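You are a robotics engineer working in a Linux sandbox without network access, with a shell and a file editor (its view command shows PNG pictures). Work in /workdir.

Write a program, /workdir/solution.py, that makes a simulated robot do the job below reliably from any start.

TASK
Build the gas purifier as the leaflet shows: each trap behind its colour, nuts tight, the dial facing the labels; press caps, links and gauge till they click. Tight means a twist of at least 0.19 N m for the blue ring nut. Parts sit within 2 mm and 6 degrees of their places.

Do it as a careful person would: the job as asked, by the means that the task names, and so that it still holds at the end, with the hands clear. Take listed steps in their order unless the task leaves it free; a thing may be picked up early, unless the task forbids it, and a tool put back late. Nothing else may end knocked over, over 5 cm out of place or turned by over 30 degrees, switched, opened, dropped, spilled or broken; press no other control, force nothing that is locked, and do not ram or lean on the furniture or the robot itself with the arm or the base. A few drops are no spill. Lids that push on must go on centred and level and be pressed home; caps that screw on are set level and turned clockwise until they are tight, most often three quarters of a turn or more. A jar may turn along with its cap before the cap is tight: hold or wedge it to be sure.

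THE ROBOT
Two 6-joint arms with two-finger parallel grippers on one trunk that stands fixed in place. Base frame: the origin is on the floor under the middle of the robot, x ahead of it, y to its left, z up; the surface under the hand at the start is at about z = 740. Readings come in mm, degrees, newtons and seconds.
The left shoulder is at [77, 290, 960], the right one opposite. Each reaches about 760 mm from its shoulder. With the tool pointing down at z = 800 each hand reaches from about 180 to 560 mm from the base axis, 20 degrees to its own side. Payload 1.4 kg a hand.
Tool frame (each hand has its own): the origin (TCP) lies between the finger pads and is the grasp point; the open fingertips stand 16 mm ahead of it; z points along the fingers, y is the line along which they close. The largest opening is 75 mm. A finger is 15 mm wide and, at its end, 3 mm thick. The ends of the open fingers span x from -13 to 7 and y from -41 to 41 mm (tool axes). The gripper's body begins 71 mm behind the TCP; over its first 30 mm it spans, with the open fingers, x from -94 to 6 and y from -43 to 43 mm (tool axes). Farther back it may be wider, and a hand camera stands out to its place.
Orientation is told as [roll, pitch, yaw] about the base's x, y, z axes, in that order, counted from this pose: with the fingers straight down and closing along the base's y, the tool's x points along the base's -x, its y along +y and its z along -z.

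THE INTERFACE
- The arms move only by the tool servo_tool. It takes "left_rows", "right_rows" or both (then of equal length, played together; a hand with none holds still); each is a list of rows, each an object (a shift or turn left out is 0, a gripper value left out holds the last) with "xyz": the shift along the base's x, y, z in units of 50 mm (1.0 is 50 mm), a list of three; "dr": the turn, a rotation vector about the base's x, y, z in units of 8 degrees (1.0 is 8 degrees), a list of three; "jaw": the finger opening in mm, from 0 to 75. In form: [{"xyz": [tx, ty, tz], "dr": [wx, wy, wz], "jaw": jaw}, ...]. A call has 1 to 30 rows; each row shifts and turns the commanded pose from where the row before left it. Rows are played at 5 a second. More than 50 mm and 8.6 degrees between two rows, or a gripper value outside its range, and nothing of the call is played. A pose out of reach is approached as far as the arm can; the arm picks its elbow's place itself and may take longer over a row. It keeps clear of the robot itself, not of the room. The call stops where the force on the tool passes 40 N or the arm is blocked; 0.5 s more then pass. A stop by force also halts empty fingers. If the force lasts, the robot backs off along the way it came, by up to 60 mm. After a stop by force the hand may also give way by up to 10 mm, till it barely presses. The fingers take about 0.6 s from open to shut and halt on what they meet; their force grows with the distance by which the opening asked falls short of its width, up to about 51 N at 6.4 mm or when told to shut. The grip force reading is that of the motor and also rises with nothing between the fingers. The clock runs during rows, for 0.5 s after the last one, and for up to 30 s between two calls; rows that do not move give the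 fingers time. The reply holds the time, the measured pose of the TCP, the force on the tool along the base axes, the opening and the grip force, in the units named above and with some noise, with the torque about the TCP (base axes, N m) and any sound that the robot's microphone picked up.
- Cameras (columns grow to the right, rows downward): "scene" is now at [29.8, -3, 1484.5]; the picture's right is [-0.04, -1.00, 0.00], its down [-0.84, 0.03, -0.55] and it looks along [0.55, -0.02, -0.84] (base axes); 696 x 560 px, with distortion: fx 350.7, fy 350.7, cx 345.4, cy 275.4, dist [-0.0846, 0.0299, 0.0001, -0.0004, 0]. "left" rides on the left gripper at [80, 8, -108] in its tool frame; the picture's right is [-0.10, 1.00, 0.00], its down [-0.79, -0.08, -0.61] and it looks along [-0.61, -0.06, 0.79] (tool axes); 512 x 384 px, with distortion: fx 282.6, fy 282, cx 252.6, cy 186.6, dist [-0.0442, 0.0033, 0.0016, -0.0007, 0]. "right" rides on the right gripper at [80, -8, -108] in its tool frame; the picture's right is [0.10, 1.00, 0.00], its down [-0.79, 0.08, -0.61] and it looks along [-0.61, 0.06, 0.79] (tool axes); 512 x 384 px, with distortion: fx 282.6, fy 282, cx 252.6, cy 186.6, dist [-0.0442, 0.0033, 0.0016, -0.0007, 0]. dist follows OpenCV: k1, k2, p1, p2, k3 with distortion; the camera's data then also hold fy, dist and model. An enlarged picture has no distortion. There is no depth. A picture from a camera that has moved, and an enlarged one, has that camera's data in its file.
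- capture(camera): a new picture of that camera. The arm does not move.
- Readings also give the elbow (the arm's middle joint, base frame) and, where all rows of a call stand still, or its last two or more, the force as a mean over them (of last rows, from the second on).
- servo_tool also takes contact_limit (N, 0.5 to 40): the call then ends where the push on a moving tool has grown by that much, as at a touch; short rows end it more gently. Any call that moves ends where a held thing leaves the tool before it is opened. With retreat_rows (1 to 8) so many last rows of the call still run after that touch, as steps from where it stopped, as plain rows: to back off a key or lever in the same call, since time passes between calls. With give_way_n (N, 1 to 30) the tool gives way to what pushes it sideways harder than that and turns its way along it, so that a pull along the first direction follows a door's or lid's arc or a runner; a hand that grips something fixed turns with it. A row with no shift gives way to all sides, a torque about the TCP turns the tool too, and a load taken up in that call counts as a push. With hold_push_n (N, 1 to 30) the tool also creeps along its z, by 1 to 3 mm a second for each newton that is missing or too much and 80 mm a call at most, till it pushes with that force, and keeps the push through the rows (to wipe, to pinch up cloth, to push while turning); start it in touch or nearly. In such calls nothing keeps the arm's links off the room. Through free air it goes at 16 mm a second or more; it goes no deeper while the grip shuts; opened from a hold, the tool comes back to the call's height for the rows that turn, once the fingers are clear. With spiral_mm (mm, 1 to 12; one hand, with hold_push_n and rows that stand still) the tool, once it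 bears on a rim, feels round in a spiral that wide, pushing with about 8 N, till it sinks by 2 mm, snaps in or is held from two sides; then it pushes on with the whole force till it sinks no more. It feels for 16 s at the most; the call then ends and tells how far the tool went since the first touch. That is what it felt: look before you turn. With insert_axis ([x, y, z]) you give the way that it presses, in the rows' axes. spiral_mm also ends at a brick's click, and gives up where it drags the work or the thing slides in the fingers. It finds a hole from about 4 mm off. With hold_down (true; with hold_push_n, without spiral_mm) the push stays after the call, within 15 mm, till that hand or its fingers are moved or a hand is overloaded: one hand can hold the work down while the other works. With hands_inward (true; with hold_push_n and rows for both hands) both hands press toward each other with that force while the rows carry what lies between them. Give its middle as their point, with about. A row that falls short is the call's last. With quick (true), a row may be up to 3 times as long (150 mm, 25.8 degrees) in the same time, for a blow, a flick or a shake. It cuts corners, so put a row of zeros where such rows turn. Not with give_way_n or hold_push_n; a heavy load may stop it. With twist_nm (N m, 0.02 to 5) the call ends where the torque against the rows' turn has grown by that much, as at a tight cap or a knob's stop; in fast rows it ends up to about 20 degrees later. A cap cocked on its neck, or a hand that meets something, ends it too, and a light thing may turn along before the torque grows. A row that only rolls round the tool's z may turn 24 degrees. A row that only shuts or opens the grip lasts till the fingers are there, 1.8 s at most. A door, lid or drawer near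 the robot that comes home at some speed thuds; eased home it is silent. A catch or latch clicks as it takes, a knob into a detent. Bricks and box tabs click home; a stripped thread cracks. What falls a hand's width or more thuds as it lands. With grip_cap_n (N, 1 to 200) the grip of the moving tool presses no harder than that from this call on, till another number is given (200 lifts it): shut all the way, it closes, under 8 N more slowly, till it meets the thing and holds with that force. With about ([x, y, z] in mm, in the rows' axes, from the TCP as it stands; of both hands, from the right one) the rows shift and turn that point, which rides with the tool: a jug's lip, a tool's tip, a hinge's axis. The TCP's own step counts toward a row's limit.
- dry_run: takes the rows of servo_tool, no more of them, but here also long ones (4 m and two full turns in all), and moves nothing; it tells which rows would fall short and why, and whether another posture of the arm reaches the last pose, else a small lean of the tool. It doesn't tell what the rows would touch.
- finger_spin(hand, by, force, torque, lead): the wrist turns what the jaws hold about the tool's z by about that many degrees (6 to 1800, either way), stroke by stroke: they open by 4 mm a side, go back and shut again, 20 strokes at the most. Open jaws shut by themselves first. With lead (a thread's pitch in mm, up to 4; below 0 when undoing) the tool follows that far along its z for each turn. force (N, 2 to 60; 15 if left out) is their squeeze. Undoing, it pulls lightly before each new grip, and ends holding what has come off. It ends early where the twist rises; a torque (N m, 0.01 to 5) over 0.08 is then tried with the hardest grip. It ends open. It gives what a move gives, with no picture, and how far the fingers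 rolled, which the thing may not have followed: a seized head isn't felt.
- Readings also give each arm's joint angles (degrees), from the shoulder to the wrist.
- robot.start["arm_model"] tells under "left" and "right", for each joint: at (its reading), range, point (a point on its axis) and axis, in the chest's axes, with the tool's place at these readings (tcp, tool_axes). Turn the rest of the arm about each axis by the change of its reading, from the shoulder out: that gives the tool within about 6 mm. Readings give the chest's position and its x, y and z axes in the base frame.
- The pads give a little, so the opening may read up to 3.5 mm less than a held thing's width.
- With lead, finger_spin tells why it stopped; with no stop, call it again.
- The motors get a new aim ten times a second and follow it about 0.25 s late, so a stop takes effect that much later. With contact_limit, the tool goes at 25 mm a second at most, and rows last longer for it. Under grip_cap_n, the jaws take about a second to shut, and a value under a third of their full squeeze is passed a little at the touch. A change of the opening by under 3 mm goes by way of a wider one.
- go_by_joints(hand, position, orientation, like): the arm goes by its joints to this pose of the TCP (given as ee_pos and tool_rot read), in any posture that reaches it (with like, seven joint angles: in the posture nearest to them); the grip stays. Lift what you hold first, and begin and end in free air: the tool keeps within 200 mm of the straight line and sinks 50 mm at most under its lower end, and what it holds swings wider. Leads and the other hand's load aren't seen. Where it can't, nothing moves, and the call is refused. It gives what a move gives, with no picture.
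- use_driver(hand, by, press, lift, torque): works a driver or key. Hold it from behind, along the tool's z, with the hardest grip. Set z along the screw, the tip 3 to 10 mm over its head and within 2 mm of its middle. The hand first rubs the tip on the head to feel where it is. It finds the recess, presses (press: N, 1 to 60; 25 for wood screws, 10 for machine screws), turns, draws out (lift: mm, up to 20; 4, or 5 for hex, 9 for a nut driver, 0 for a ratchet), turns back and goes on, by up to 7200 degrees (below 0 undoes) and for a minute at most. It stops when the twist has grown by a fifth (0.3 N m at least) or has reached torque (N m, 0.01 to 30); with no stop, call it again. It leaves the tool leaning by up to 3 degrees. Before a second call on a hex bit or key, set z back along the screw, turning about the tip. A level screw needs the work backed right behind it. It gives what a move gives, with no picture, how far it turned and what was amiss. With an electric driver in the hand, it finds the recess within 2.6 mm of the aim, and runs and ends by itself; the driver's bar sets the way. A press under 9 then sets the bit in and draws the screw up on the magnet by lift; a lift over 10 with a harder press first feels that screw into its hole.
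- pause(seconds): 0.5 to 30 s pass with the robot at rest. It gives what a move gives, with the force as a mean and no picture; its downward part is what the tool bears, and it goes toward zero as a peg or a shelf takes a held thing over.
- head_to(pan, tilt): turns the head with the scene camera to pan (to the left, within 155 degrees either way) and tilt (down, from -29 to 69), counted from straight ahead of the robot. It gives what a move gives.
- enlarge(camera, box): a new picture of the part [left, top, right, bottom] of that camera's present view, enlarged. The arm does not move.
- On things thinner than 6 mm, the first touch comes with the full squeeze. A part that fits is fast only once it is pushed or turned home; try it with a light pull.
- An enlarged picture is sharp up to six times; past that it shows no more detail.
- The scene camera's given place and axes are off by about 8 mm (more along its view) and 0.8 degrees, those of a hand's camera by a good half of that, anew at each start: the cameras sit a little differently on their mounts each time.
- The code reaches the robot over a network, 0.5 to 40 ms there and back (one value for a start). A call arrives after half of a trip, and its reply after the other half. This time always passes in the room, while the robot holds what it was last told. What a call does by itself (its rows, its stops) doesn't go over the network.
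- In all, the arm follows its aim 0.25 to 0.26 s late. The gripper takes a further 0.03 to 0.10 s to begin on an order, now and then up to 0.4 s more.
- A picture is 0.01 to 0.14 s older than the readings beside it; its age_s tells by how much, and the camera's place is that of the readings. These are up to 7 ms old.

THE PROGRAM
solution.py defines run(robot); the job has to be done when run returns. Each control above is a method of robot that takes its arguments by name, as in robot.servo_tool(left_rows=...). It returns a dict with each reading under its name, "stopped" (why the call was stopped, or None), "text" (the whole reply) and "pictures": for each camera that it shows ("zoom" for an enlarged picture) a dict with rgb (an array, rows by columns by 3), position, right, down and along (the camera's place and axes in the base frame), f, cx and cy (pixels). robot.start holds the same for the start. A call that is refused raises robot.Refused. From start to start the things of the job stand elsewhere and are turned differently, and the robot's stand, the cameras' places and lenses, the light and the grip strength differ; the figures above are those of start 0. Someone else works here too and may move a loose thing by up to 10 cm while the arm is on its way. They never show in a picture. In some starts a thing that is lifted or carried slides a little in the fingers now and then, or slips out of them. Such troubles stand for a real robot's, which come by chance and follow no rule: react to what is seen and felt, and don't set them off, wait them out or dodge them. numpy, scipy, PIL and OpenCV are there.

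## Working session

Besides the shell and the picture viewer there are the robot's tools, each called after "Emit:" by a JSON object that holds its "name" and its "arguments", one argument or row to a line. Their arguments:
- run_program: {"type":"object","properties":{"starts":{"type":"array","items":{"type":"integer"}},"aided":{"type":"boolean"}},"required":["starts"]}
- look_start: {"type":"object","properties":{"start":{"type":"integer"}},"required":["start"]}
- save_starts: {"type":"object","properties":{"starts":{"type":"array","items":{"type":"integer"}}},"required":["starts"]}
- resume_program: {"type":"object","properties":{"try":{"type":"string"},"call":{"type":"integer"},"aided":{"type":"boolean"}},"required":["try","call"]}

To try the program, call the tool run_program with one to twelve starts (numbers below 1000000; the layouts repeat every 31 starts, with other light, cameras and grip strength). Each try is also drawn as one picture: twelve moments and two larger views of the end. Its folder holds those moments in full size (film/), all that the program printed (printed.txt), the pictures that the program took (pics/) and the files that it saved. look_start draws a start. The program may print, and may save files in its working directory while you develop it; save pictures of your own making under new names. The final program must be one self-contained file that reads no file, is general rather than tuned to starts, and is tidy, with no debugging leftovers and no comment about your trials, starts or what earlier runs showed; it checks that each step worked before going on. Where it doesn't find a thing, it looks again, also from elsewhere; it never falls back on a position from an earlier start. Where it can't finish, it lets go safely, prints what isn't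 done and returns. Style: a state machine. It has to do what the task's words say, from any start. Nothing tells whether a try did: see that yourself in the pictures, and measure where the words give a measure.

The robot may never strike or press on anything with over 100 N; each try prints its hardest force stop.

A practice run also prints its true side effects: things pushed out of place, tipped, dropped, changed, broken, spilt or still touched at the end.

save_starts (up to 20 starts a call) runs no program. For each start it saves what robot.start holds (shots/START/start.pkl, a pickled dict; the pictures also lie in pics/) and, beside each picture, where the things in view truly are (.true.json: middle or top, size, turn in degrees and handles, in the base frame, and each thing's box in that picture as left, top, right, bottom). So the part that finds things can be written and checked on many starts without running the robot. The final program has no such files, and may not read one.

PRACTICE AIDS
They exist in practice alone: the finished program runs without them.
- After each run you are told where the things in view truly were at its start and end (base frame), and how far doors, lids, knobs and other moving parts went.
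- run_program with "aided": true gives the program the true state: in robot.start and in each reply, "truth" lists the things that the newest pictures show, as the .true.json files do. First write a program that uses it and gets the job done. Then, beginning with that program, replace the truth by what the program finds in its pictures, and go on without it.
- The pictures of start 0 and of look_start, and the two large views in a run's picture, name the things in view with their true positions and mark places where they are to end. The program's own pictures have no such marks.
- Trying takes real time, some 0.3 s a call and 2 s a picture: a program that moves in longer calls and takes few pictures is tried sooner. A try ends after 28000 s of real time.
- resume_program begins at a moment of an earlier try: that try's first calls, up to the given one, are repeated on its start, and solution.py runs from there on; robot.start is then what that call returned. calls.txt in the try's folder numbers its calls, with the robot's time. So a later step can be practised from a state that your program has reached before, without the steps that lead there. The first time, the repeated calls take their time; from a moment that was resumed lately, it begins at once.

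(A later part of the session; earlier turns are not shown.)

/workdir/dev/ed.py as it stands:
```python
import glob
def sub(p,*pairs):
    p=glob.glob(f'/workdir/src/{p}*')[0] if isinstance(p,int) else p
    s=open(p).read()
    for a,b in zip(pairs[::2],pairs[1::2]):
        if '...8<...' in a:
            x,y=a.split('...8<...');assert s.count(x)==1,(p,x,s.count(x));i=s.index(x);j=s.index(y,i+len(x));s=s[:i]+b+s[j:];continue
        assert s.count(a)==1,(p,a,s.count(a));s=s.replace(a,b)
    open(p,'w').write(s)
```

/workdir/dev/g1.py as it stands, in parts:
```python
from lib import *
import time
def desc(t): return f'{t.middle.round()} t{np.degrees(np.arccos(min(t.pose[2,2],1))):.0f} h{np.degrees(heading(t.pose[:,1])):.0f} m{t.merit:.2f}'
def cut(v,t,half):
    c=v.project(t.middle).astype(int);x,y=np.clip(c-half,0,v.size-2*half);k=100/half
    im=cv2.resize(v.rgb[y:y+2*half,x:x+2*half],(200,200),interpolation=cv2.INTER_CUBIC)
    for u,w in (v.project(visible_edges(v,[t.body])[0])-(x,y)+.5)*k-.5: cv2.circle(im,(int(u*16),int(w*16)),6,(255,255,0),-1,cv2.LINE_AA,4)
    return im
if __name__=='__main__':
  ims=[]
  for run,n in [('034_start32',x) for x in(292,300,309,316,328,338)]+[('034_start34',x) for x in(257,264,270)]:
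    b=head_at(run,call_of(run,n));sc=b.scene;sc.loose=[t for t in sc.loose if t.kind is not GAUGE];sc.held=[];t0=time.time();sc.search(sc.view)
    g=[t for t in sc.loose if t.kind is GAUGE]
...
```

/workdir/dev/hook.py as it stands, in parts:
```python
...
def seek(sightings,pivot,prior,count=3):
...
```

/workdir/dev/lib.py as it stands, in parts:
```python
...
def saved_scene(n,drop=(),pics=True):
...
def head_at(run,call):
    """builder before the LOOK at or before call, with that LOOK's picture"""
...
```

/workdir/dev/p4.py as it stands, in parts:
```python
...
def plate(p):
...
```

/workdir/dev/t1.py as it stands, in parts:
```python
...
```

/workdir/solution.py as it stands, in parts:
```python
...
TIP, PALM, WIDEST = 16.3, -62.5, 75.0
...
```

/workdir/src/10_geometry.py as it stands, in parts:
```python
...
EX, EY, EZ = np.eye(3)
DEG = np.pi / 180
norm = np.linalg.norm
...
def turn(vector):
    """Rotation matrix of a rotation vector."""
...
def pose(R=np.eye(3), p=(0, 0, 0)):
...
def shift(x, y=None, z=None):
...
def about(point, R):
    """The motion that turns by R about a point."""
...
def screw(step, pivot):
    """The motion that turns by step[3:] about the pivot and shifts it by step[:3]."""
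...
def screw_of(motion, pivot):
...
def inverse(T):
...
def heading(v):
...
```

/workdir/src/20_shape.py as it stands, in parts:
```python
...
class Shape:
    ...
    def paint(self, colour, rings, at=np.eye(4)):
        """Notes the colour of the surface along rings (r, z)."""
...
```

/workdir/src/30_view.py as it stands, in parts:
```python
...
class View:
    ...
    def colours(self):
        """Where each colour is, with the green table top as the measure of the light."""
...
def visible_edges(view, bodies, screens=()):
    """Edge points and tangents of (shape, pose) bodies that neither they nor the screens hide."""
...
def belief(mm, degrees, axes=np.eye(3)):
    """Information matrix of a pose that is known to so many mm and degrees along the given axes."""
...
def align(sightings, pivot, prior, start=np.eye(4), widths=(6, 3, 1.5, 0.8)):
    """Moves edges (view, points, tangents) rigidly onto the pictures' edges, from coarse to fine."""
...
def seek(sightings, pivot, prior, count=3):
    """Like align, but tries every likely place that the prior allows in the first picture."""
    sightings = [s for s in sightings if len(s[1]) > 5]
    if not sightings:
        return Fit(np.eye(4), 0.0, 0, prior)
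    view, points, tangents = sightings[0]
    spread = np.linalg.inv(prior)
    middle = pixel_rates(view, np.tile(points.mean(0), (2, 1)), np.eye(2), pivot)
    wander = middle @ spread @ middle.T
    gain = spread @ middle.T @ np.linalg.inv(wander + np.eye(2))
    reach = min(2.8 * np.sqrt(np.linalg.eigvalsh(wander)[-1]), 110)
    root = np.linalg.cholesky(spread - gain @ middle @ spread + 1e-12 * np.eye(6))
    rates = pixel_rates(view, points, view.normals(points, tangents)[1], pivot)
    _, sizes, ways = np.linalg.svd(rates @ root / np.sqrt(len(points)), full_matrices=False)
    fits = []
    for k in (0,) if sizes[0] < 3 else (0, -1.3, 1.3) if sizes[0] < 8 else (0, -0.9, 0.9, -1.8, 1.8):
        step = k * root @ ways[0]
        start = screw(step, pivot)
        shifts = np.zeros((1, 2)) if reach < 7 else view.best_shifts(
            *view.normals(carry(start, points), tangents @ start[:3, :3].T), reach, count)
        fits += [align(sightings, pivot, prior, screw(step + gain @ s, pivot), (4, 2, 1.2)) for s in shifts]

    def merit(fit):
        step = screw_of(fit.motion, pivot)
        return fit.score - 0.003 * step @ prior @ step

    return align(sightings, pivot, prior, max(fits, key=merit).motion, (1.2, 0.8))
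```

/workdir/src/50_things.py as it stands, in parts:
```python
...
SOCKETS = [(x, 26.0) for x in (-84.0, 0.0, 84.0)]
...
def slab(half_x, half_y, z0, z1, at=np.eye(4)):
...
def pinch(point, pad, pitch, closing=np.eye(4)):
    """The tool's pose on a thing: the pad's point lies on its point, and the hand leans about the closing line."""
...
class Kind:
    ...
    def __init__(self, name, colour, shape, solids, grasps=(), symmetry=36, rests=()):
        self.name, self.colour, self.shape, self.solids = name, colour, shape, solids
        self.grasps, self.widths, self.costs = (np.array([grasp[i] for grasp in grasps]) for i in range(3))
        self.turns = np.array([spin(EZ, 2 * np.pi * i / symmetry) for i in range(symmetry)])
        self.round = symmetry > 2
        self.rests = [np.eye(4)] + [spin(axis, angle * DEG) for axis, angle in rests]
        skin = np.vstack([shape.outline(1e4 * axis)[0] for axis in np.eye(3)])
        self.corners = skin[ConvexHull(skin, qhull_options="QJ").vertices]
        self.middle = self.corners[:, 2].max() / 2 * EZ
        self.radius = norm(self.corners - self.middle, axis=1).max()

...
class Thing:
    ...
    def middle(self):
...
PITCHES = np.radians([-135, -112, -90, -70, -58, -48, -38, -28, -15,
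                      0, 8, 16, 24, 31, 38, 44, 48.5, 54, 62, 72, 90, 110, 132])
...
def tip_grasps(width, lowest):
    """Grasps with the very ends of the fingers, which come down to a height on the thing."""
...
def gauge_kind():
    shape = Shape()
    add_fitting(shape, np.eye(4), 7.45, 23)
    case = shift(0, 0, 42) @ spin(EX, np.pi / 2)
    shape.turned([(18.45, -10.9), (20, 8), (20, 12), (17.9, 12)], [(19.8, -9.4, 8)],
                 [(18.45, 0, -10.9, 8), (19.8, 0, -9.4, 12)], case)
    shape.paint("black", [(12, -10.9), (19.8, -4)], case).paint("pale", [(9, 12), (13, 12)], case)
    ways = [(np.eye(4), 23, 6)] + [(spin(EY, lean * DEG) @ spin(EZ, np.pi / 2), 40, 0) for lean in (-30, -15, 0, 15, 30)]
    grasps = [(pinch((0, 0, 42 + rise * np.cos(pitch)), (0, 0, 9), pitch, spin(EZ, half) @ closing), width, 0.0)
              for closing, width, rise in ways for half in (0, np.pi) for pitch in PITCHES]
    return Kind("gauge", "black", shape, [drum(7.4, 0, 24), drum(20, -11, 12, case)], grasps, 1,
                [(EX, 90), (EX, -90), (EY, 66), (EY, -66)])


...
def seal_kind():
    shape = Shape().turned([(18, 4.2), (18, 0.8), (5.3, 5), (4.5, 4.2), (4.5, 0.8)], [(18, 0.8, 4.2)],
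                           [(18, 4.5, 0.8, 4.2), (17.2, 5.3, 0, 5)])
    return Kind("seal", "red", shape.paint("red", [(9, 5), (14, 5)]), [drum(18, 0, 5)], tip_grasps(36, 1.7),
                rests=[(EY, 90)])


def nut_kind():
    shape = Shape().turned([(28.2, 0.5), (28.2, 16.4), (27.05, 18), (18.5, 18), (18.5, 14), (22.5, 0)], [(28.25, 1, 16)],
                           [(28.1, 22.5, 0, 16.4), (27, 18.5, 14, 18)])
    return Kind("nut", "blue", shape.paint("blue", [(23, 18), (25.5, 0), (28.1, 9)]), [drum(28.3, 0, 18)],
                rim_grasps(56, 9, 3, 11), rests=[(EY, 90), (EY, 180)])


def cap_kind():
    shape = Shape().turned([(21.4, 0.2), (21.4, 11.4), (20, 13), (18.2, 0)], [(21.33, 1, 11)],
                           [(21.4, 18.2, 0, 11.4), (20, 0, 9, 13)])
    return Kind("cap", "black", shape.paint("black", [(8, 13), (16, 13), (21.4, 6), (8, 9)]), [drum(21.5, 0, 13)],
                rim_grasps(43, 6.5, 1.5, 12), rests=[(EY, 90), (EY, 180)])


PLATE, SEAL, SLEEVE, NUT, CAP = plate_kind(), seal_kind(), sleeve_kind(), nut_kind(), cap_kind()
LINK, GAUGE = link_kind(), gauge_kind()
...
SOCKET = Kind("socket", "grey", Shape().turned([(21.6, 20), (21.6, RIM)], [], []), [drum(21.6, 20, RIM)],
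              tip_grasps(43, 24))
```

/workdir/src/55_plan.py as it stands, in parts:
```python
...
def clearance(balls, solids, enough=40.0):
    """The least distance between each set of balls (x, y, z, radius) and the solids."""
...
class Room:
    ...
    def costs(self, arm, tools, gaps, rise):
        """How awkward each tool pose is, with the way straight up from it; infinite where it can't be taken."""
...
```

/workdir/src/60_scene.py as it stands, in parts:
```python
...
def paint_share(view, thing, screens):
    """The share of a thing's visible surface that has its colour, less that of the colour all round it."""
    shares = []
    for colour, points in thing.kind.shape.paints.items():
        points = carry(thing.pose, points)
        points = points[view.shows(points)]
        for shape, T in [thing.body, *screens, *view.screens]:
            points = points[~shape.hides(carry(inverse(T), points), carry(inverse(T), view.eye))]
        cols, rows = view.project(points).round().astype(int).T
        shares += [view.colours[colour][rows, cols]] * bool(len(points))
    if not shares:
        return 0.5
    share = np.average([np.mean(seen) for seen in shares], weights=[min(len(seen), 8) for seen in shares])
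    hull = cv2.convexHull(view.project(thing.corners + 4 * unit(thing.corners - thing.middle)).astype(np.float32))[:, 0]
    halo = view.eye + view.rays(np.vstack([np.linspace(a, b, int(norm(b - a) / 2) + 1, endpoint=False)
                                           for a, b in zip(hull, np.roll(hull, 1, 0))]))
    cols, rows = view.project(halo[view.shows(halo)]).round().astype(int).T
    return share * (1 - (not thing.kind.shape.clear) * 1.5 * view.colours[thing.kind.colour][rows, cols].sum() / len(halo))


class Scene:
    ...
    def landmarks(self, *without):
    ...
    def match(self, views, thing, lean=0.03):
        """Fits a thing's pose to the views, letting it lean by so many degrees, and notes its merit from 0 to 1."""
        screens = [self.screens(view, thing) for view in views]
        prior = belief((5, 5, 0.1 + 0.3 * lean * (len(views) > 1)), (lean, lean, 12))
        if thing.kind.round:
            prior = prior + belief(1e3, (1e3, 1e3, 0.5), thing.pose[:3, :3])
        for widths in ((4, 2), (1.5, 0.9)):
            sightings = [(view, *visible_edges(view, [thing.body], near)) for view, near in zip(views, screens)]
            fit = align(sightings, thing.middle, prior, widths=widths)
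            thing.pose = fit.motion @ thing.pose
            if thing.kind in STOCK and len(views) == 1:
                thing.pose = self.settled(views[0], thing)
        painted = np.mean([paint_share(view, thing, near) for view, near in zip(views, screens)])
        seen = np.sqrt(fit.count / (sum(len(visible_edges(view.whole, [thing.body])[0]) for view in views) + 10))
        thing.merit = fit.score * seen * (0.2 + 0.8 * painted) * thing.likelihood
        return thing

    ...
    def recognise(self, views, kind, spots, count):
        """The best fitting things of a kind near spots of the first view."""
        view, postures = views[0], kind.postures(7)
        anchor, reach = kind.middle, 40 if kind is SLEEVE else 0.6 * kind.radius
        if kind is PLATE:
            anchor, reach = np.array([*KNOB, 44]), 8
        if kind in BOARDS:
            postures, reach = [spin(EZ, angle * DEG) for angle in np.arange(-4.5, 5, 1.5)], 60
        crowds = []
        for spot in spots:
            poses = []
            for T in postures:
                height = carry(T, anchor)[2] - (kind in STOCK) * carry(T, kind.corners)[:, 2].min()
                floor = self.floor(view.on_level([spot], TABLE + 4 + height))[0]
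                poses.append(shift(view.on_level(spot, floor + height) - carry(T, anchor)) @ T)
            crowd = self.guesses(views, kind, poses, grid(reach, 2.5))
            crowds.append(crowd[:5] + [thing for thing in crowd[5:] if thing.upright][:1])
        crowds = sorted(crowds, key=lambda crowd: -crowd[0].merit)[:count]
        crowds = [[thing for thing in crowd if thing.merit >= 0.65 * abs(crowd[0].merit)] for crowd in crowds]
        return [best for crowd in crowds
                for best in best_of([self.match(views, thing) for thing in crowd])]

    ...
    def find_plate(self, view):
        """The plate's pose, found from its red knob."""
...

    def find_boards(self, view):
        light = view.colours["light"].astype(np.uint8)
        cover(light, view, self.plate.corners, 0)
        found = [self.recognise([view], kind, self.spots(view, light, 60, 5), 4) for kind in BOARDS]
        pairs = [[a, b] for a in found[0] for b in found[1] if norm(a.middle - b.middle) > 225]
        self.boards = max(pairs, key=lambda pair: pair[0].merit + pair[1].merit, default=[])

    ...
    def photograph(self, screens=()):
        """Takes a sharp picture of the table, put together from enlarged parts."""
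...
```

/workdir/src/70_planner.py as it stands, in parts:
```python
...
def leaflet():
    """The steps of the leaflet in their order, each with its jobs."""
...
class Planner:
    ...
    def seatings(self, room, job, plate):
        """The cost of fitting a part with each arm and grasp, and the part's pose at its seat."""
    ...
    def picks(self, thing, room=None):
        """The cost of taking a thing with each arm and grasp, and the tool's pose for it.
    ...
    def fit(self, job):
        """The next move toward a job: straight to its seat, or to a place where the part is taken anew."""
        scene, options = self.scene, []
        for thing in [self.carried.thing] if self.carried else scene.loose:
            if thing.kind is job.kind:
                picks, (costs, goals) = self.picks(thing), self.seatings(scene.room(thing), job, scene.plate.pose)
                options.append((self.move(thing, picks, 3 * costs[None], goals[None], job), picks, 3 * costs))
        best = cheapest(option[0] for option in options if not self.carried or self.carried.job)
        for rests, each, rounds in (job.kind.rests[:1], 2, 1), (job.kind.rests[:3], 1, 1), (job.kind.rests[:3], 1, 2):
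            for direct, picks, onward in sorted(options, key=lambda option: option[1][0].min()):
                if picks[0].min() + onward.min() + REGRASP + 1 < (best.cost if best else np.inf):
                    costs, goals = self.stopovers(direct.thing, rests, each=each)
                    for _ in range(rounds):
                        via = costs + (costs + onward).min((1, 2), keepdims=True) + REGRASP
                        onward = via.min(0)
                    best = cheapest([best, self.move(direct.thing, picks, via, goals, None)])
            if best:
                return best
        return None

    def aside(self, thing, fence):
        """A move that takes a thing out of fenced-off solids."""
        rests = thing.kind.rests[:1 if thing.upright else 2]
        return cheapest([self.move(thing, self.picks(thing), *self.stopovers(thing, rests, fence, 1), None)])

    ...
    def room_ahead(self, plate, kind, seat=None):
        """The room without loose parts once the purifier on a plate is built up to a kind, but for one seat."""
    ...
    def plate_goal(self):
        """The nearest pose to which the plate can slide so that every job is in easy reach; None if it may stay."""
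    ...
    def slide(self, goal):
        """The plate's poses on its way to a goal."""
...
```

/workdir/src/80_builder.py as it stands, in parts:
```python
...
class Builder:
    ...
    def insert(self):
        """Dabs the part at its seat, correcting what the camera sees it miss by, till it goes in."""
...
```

```bash
cd /workdir && PYTHONPATH=dev python3 - <<'E'
from ed import sub
sub(50,'''        skin = np.vstack(''','''        self.steady = self.rests[:3] if self.round else self.rests[1:4]
        skin = np.vstack(''',
'[(EX, 90), (EX, -90), (EY, 66), (EY, -66)]','[(EX, -90), (EY, 65), (EY, -65), (EX, 90)]',
'''.paint("pale", [(9, 12), (13, 12)], case)
''','''.paint("pale", [(9, 12), (13, 12)], case)
    shape.paint("copper", [(7, 14)])
''','tip_grasps(36, 1.7)','tip_grasps(36, 2.8)',
'def rim_grasps(...8<...def tube_grasps','''def rim_grasps(width, middle, rise, depths):
    """Grasps across a flat round thing, nearer to the face that the hand comes from; a flat hand reaches deeper."""
    return [(pinch((middle + rise * np.sign(np.cos(pitch).round(3))) * EZ,
                   (1 + 3 * np.sin(2 * pitch), 0, np.interp(abs(np.sin(pitch)), (0.68, 0.8), depths)), pitch), width, 0.0)
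            for pitch in PITCHES]


''','rim_grasps(56, 9, 3, 11)','rim_grasps(56, 9, 3, (11, 8))','rim_grasps(43, 6.5, 1.5, 12)','rim_grasps(43, 6.5, 1.5, (12, 12))')
sub(30,'[-1]), 110)','[-1]), 170)')
sub(60,'''            crowds.append(crowd[:5] + [thing for thing in crowd[5:] if thing.upright][:1])
''','''            many = 3 if kind in (LINK, GAUGE) else 1
            crowds.append(crowd[:5 * many] + [thing for thing in crowd[5 * many:] if thing.upright][:many])
''',
'''    return share * (1 - (not thing.kind.shape.clear) * 1.5 * view.colours[thing.kind.colour][rows, cols].sum() / len(halo))
''','''    spill = 1.5 * view.colours[thing.kind.colour][rows, cols] + 4 * (thing.kind is GAUGE) * view.colours["copper"][rows, cols]
    return share * (1 - (not thing.kind.shape.clear) * spill.sum() / len(halo))
''',
'''        painted = np.mean(''','''        if len(views) > 1:
            fit.score = np.mean([align([sighting], thing.middle, belief(1, 0.3), fit.motion, (2, 0.9)).score
                                 for sighting in sightings])
        painted = np.mean(''',
'''    def find_boards(self''','''    def follow_plate(self, view):
        """How the plate has moved, with all that is built on it."""
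        built, pivot = self.landmarks(*self.loose, *self.boards), self.plate.middle
        for mm, angles in (5, [0]), (40, range(-60, 61, 3)):
            fits = []
            for turning in [about(pivot, turn(angle * DEG * EZ)) for angle in angles]:
                edges = visible_edges(view, [(shape, turning @ T) for shape, T in built])
                fit = seek([(view, *edges)], pivot, belief((mm, mm, 0.001), (0.001, 0.001, 1.5)), 2)
                fits.append((fit.score, fit.motion @ turning))
            self.plate.merit, motion = max(fits, key=lambda fit: fit[0])
            if self.plate.merit > 0.38:
                return motion
        return self.find_plate(view) @ inverse(self.plate.pose)

    def find_boards(self''',
'        view, plate = self.photograph(screens), self.plate...8<...        if min((self.match([view], board)','''        view = self.photograph(screens)
        motion = self.follow_plate(view)
        for thing in [self.plate, *self.fitted]:
            thing.pose = motion @ thing.pose
''')
sub(70,'(job.kind.rests[:1], 2, 1), (job.kind.rests[:3], 1, 1), (job.kind.rests[:3], 1, 2)','(job.kind.steady[:1], 1 + job.kind.round, 1), (job.kind.steady, 1, 1), (job.kind.steady, 1, 2)',
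'rests = thing.kind.rests[:1 if thing.upright else 2]','rests = thing.kind.steady[:1 if thing.upright and thing.kind.round else 2]')
E
cd dev; python3 g1.py; cat > /tmp/a.py <<'E'
import sys;sys.path.insert(0,'dev')
from lib import *
import time
for run in ('034_start41','034_start32','034_start53','034_start37','034_start34'):
  for c in (100,1500):
    b=head_at(run,c);sc=b.scene;v=sc.view;m=sc.follow_plate(v);a=sc.plate.merit;out=[]
    for D in (screw(np.r_[60,-70,0,0,0,.4],sc.plate.middle),shift(84*sc.plate.pose[:3,0]),shift(20*sc.plate.pose[:3,0])):
        for t in [sc.plate,*sc.fitted]: t.pose=D@t.pose
        t0=time.time();M=sc.follow_plate(v);out+=[round(sc.plate.merit,2),norm(screw_of(M@D,sc.plate.middle)[:3]).round(1),round(time.time()-t0)]
        for t in [sc.plate,*sc.fitted]: t.pose=inverse(D)@t.pose
    print(run,c,round(a,2),norm(screw_of(m,sc.plate.middle)[:3]).round(1),*out)
E
cd ..; python3 /tmp/a.py
```

```text
034_start32 292 [ 672. -195.  769.] t25 h-100 m0.35 -> [ 674. -196.  770.] t25 h-101 m0.31 3.4 0.9
034_start32 300 [380.  64. 756.] t65 h128 m0.43 -> [379.  64. 756.] t65 h128 m0.46 2.0 0.9
034_start32 309 [392.  57. 756.] t65 h140 m0.41 -> [389.  57. 762.] t65 h140 m0.41 3.4 0.8
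034_start32 316 none
034_start32 328 [392. 148. 752.] t90 h-152 m0.45 -> [392. 148. 752.] t90 h-160 m0.46 2.0 1.0
034_start32 338 [362. 115. 751.] t91 h122 m0.27 -> [369. 110. 751.] t89 h-177 m0.48 5.2 1.1
034_start34 257 [ 523. -222.  779.] t16 h91 m0.50 -> [ 523. -222.  779.] t16 h91 m0.53 1.8 0.8
034_start34 264 [434. -76. 771.] t0 h-32 m0.36 -> [442. -88. 758.] t79 h-31 m0.39 3.5 1.0
034_start34 270 [433. -79. 771.] t0 h-31 m0.41 -> [440. -90. 758.] t81 h-31 m0.38 3.5 0.9
034_start41 100 0.77 0.0 0.77 0.0 1 0.45 83.8 0 0.77 0.0 0
034_start41 1500 0.64 0.2 0.62 0.2 2 0.4 84.0 0 0.63 0.3 0
034_start32 100 0.8 0.6 0.8 0.6 1 0.48 83.9 0 0.8 0.6 0
034_start32 1500 0.67 0.1 0.66 0.2 3 0.67 0.3 3 0.67 0.1 0
034_start53 100 0.79 0.2 0.79 0.3 1 0.49 83.6 0 0.79 0.2 0
034_start53 1500 0.63 0.3 0.63 0.4 3 0.38 84.1 0 0.63 0.3 0
034_start37 100 0.78 0.1 0.78 0.1 1 0.44 83.8 0 0.78 0.1 0
034_start37 1500 0.66 0.3 0.64 0.5 2 0.41 84.2 0 0.66 0.3 0
034_start34 100 0.78 0.0 0.77 0.0 1 0.46 83.9 0 0.78 0.0 0
034_start34 1500 0.64 0.2 0.63 0.3 2 0.4 83.6 0 0.64 0.2 0
```

```bash
cd /workdir/dev && time python3 f2.py
```

```text
0 h3.4: linL44>41(17) gauL42>42(14) 7s
1 h3.5: gauR49>50_ 7s
2 h3.7: sleL2>2_ sleL8>8(2) linL43>41(11) linR49>48(11) gauR49>42_ 8s
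3 hinf: Acap DRAGl [-90.   0.   0.] h3.4 10s
4 h3.4: gauR31>34_ 8s
5 h3.3: FAIL gauge[([718.0, -262.0, 771.0], 1.5)] 8s
6 h3.5: greL29>72(12) linL36>36(17) 6s
7 h3.5: sleL20>20_ sleL8>8(2) 8s
8 h3.4: 6s
9 h3.7: 7s
10 hinf: Acap NODRAG FAIL link[([318.0, -394.0, 761.0], 0.0), ([495.0, -248.0, 768.0], 0.4)] 7s
11 h3.5: sleL2>2_ sleR8>8(2) 8s
12 h3.5: gauR54>11_ 8s
13 h3.4: FAIL gauge[([562.0, -574.0, 755.0], 0.5)] 8s
14 h3.4: 6s
15 h3.4: sleL20>20_ sleL16>16(3) 8s
16 h3.6: gauR49>17_ 7s
17 h3.4: FAIL gauge[([665.0, -183.0, 771.0], 1.3)] 8s
18 h3.6: FAIL sleeve[([756.0, -36.0, 785.0], inf)] FAIL cap[([760.0, -457.0, 747.0], inf)] linR18>5_ linL41>54(13) 6s
19 h3.4: FAIL gauge[([669.0, -413.0, 758.0], 0.8)] 9s
20 h3.6: gauR40>52_ 7s
21 hinf: Aorange trap NODRAG oraL20>2_ oraR8>8(0) FAIL link[([617.0, -103.0, 761.0], 0.7), ([558.0, -405.0, 761.0], 0.2)] UgauR28>37_ FAIL link[([617.0, -103.0, 761.0], 0.7), ([558.0, -405.0, 761.0], 0.2)] 12s
22 h3.5: linR48>48(13) FAIL link[([263.0, -348.0, 746.0], inf)] 7s
23 h3.4: sleL62>62~ FAIL link[([687.0, -90.0, 760.0], inf)] gauR55>42_ 7s
24 hinf: NODRAG nutL54>54(12) UgauR48>17_ FAIL link[([752.0, -273.0, 760.0], 2.8)] FAIL gauge[([420.0, -340.0, 756.0], 0.0)] 18s
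25 h3.4: 5s
26 h3.4: sleL34>58~ FAIL gauge[([679.0, -27.0, 771.0], inf)] 7s
27 h3.6: sleL31>62(11) gauR54>11_ 6s
28 h3.1: sleL2>2_ sleR8>8(2) FAIL gauge[([556.0, -316.0, 764.0], 2.2)] 9s
29 hinf: DRAGl [-60. -60.   0.] h3.6 linR24>37_ linR41>54(14) FAIL gauge[([664.0, -92.0, 771.0], 1.2)] 12s
30 h3.5: gauR24>41_ 8s
real	2m5.653s
user	4m0.921s
sys	0m6.994s
```

```bash
cd /workdir && PYTHONPATH=dev python3 - <<'E'
from ed import sub
sub(60,'for mm, angles in (5, [0]), (40, range(-60, 61, 3)):','for mm, angles, least in (5, [0], 0.54), (40, range(-60, 61, 3), 0.33):','self.plate.merit > 0.38','self.plate.merit > least')
E
cd dev; cat > /tmp/a.py <<'E'
from lib import *
from f1 import arms,pitch_of
for n in range(31):
    sc,_,_=saved_scene(n,pics=False);print(f'{n}:{sc.plate.middle[:2].round().astype(int)}{heading(sc.plate.pose[:,0])/DEG+90:.0f}',end=' ')
print()
for n in (10,21,24):
    sc,_,_=saved_scene(n,pics=False);pl=Planner(sc,arms);print(n,[b.middle[:2].round() for b in sc.boards],sc.low,sc.high)
    for P in (sc.plate.pose,pl.plate_goal()):
        o=[]
        for job in sum(leaflet(),[]):
            if job.kind in (NUT,LINK,GAUGE):
                room=pl.room_ahead(P,job.kind,job.seat);o.append(f'{job.kind.name}{pl.seatings(room,job,P)[0].min():.1f}')
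        print(' ',P[:2,3].round(),round(heading(P[:,0])/DEG+90),*o)
    socket=Thing(SOCKET,sc.plate.pose@shift(*SOCKETS[1],0));tools=socket.pose@SOCKET.turns[:,None]@SOCKET.grasps;way=pl.slide(P)
    print('  ',[[sc.room(sc.plate).costs(a,T@inverse(way[0])@tools,WIDEST,45).min().round(1).item() for T in way] for a in arms],[t.kind.name+str(pl.picks(t)[0].min().round(1)) for t in sc.loose if clearance(np.insert(t.corners,3,0,1),[slab(175,95,0,150,T) for T in way])<0])
E
PYTHONPATH=. python3 /tmp/a.py
```

```text
Traceback (most recent call last):
  File "/tmp/a.py", line 1, in <module>
    from lib import *
  File "/workdir/dev/lib.py", line 5, in <module>
    for _f in sorted(glob.glob('/workdir/src/[0-9]*.py')): exec(compile(open(_f).read(),_f,'exec'))
                                                           ~~~~^^^^^^^^^^^^^^^^^^^^^^^^^^^^^^^^^^^^
  File "/workdir/src/10_geometry.py", line 8, in <module>
    import cv2
ModuleNotFoundError: No module named 'cv2'
```

```bash
cd /workdir/dev; cp /tmp/a.py t1.py; python3 t1.py
```

```text
0:[525 -17]1 1:[570  93]1 2:[462  70]-88 3:[558  66]93 4:[517  -4]5 5:[477  31]48 6:[516  98]-1 7:[388   5]106 8:[540  47]0 9:[423  50]-87 10:[484 -62]180 11:[408 -37]255 12:[504  55]1 13:[ 551 -100]0 14:[503  55]1 15:[450  -5]1 16:[546  31]3 17:[550 -49]5 18:[597  -7]3 19:[571 -63]-1 20:[509 -56]3 21:[498  34]185 22:[424  25]269 23:[564 -50]-0 24:[544  71]-81 25:[492 -79]108 26:[572  42]0 27:[590 -21]2 28:[455 -47]-55 29:[536 137]74 30:[493  -6]-1 
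10 [array([471., 252.]), array([ 466., -356.])] [ 243.55 -552.96] [1040.95  454.04]
  [484. -62.] 180 nut0.8 nut1.1 nut0.9 link1.5 linkinf gauge0.0
  [454. -32.] 180 nut0.8 nut1.1 nut0.9 link1.5 link2.6 gauge0.0
   [[0.4, 0.2, 0.2, 0.2, 0.2, 0.0], [0.0, 0.0, 0.0, 0.0, 0.0, 0.0]] ['cap0.0', 'cap0.4', 'link0.2']
21 [array([471., 356.]), array([ 470., -251.])] [ 247.4  -447.75] [1046.8   559.91]
  [498.  34.] 185 nut0.9 nut1.1 nut0.9 linkinf link2.5 gauge0.5
  [438.  34.] 185 nut0.8 nut1.0 nut0.8 link2.0 link1.5 gauge0.1
   [[0.0, 0.0, 0.0, 0.0, 0.0, 0.0], [0.2, 0.2, 0.2, 0.1, 0.0, 0.0]] ['nut0.0', 'link0.7', 'orange trap1.2']
24 [array([579., 357.]), array([ 581., -251.])] [ 354. -444.] [1230.  560.]
  [544.  71.] -81 nut2.8 nut1.3 nut0.9 link0.8 link0.7 gauge1.3
  [544.  11.] -66 nut2.0 nut1.3 nut0.9 link0.8 link0.7 gauge1.0
   [[0.4, 0.4, 0.4, 0.4, 0.6, 0.6], [0.6, 0.6, 0.6, 0.6, 0.6, 0.5]] ['link0.0']
```

```bash
cd /workdir; wc -l src/*; cat mk
```

```text
   100 src/10_geometry.py
   112 src/20_shape.py
   251 src/30_view.py
   128 src/40_kinematics.py
   318 src/45_arm.py
   235 src/50_things.py
    51 src/55_plan.py
   399 src/60_scene.py
   268 src/70_planner.py
   505 src/80_builder.py
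  2367 total
#!/bin/sh
# mk [extra python line]: dev build; "mk final": clean build
cd /workdir; if [ "$1" = final ]; then cat src/[0-9]*.py > solution.py; else (cat src/[0-9]*.py dev/hook.py; echo "$1") > solution.py; fi; python3 -m py_compile solution.py
```

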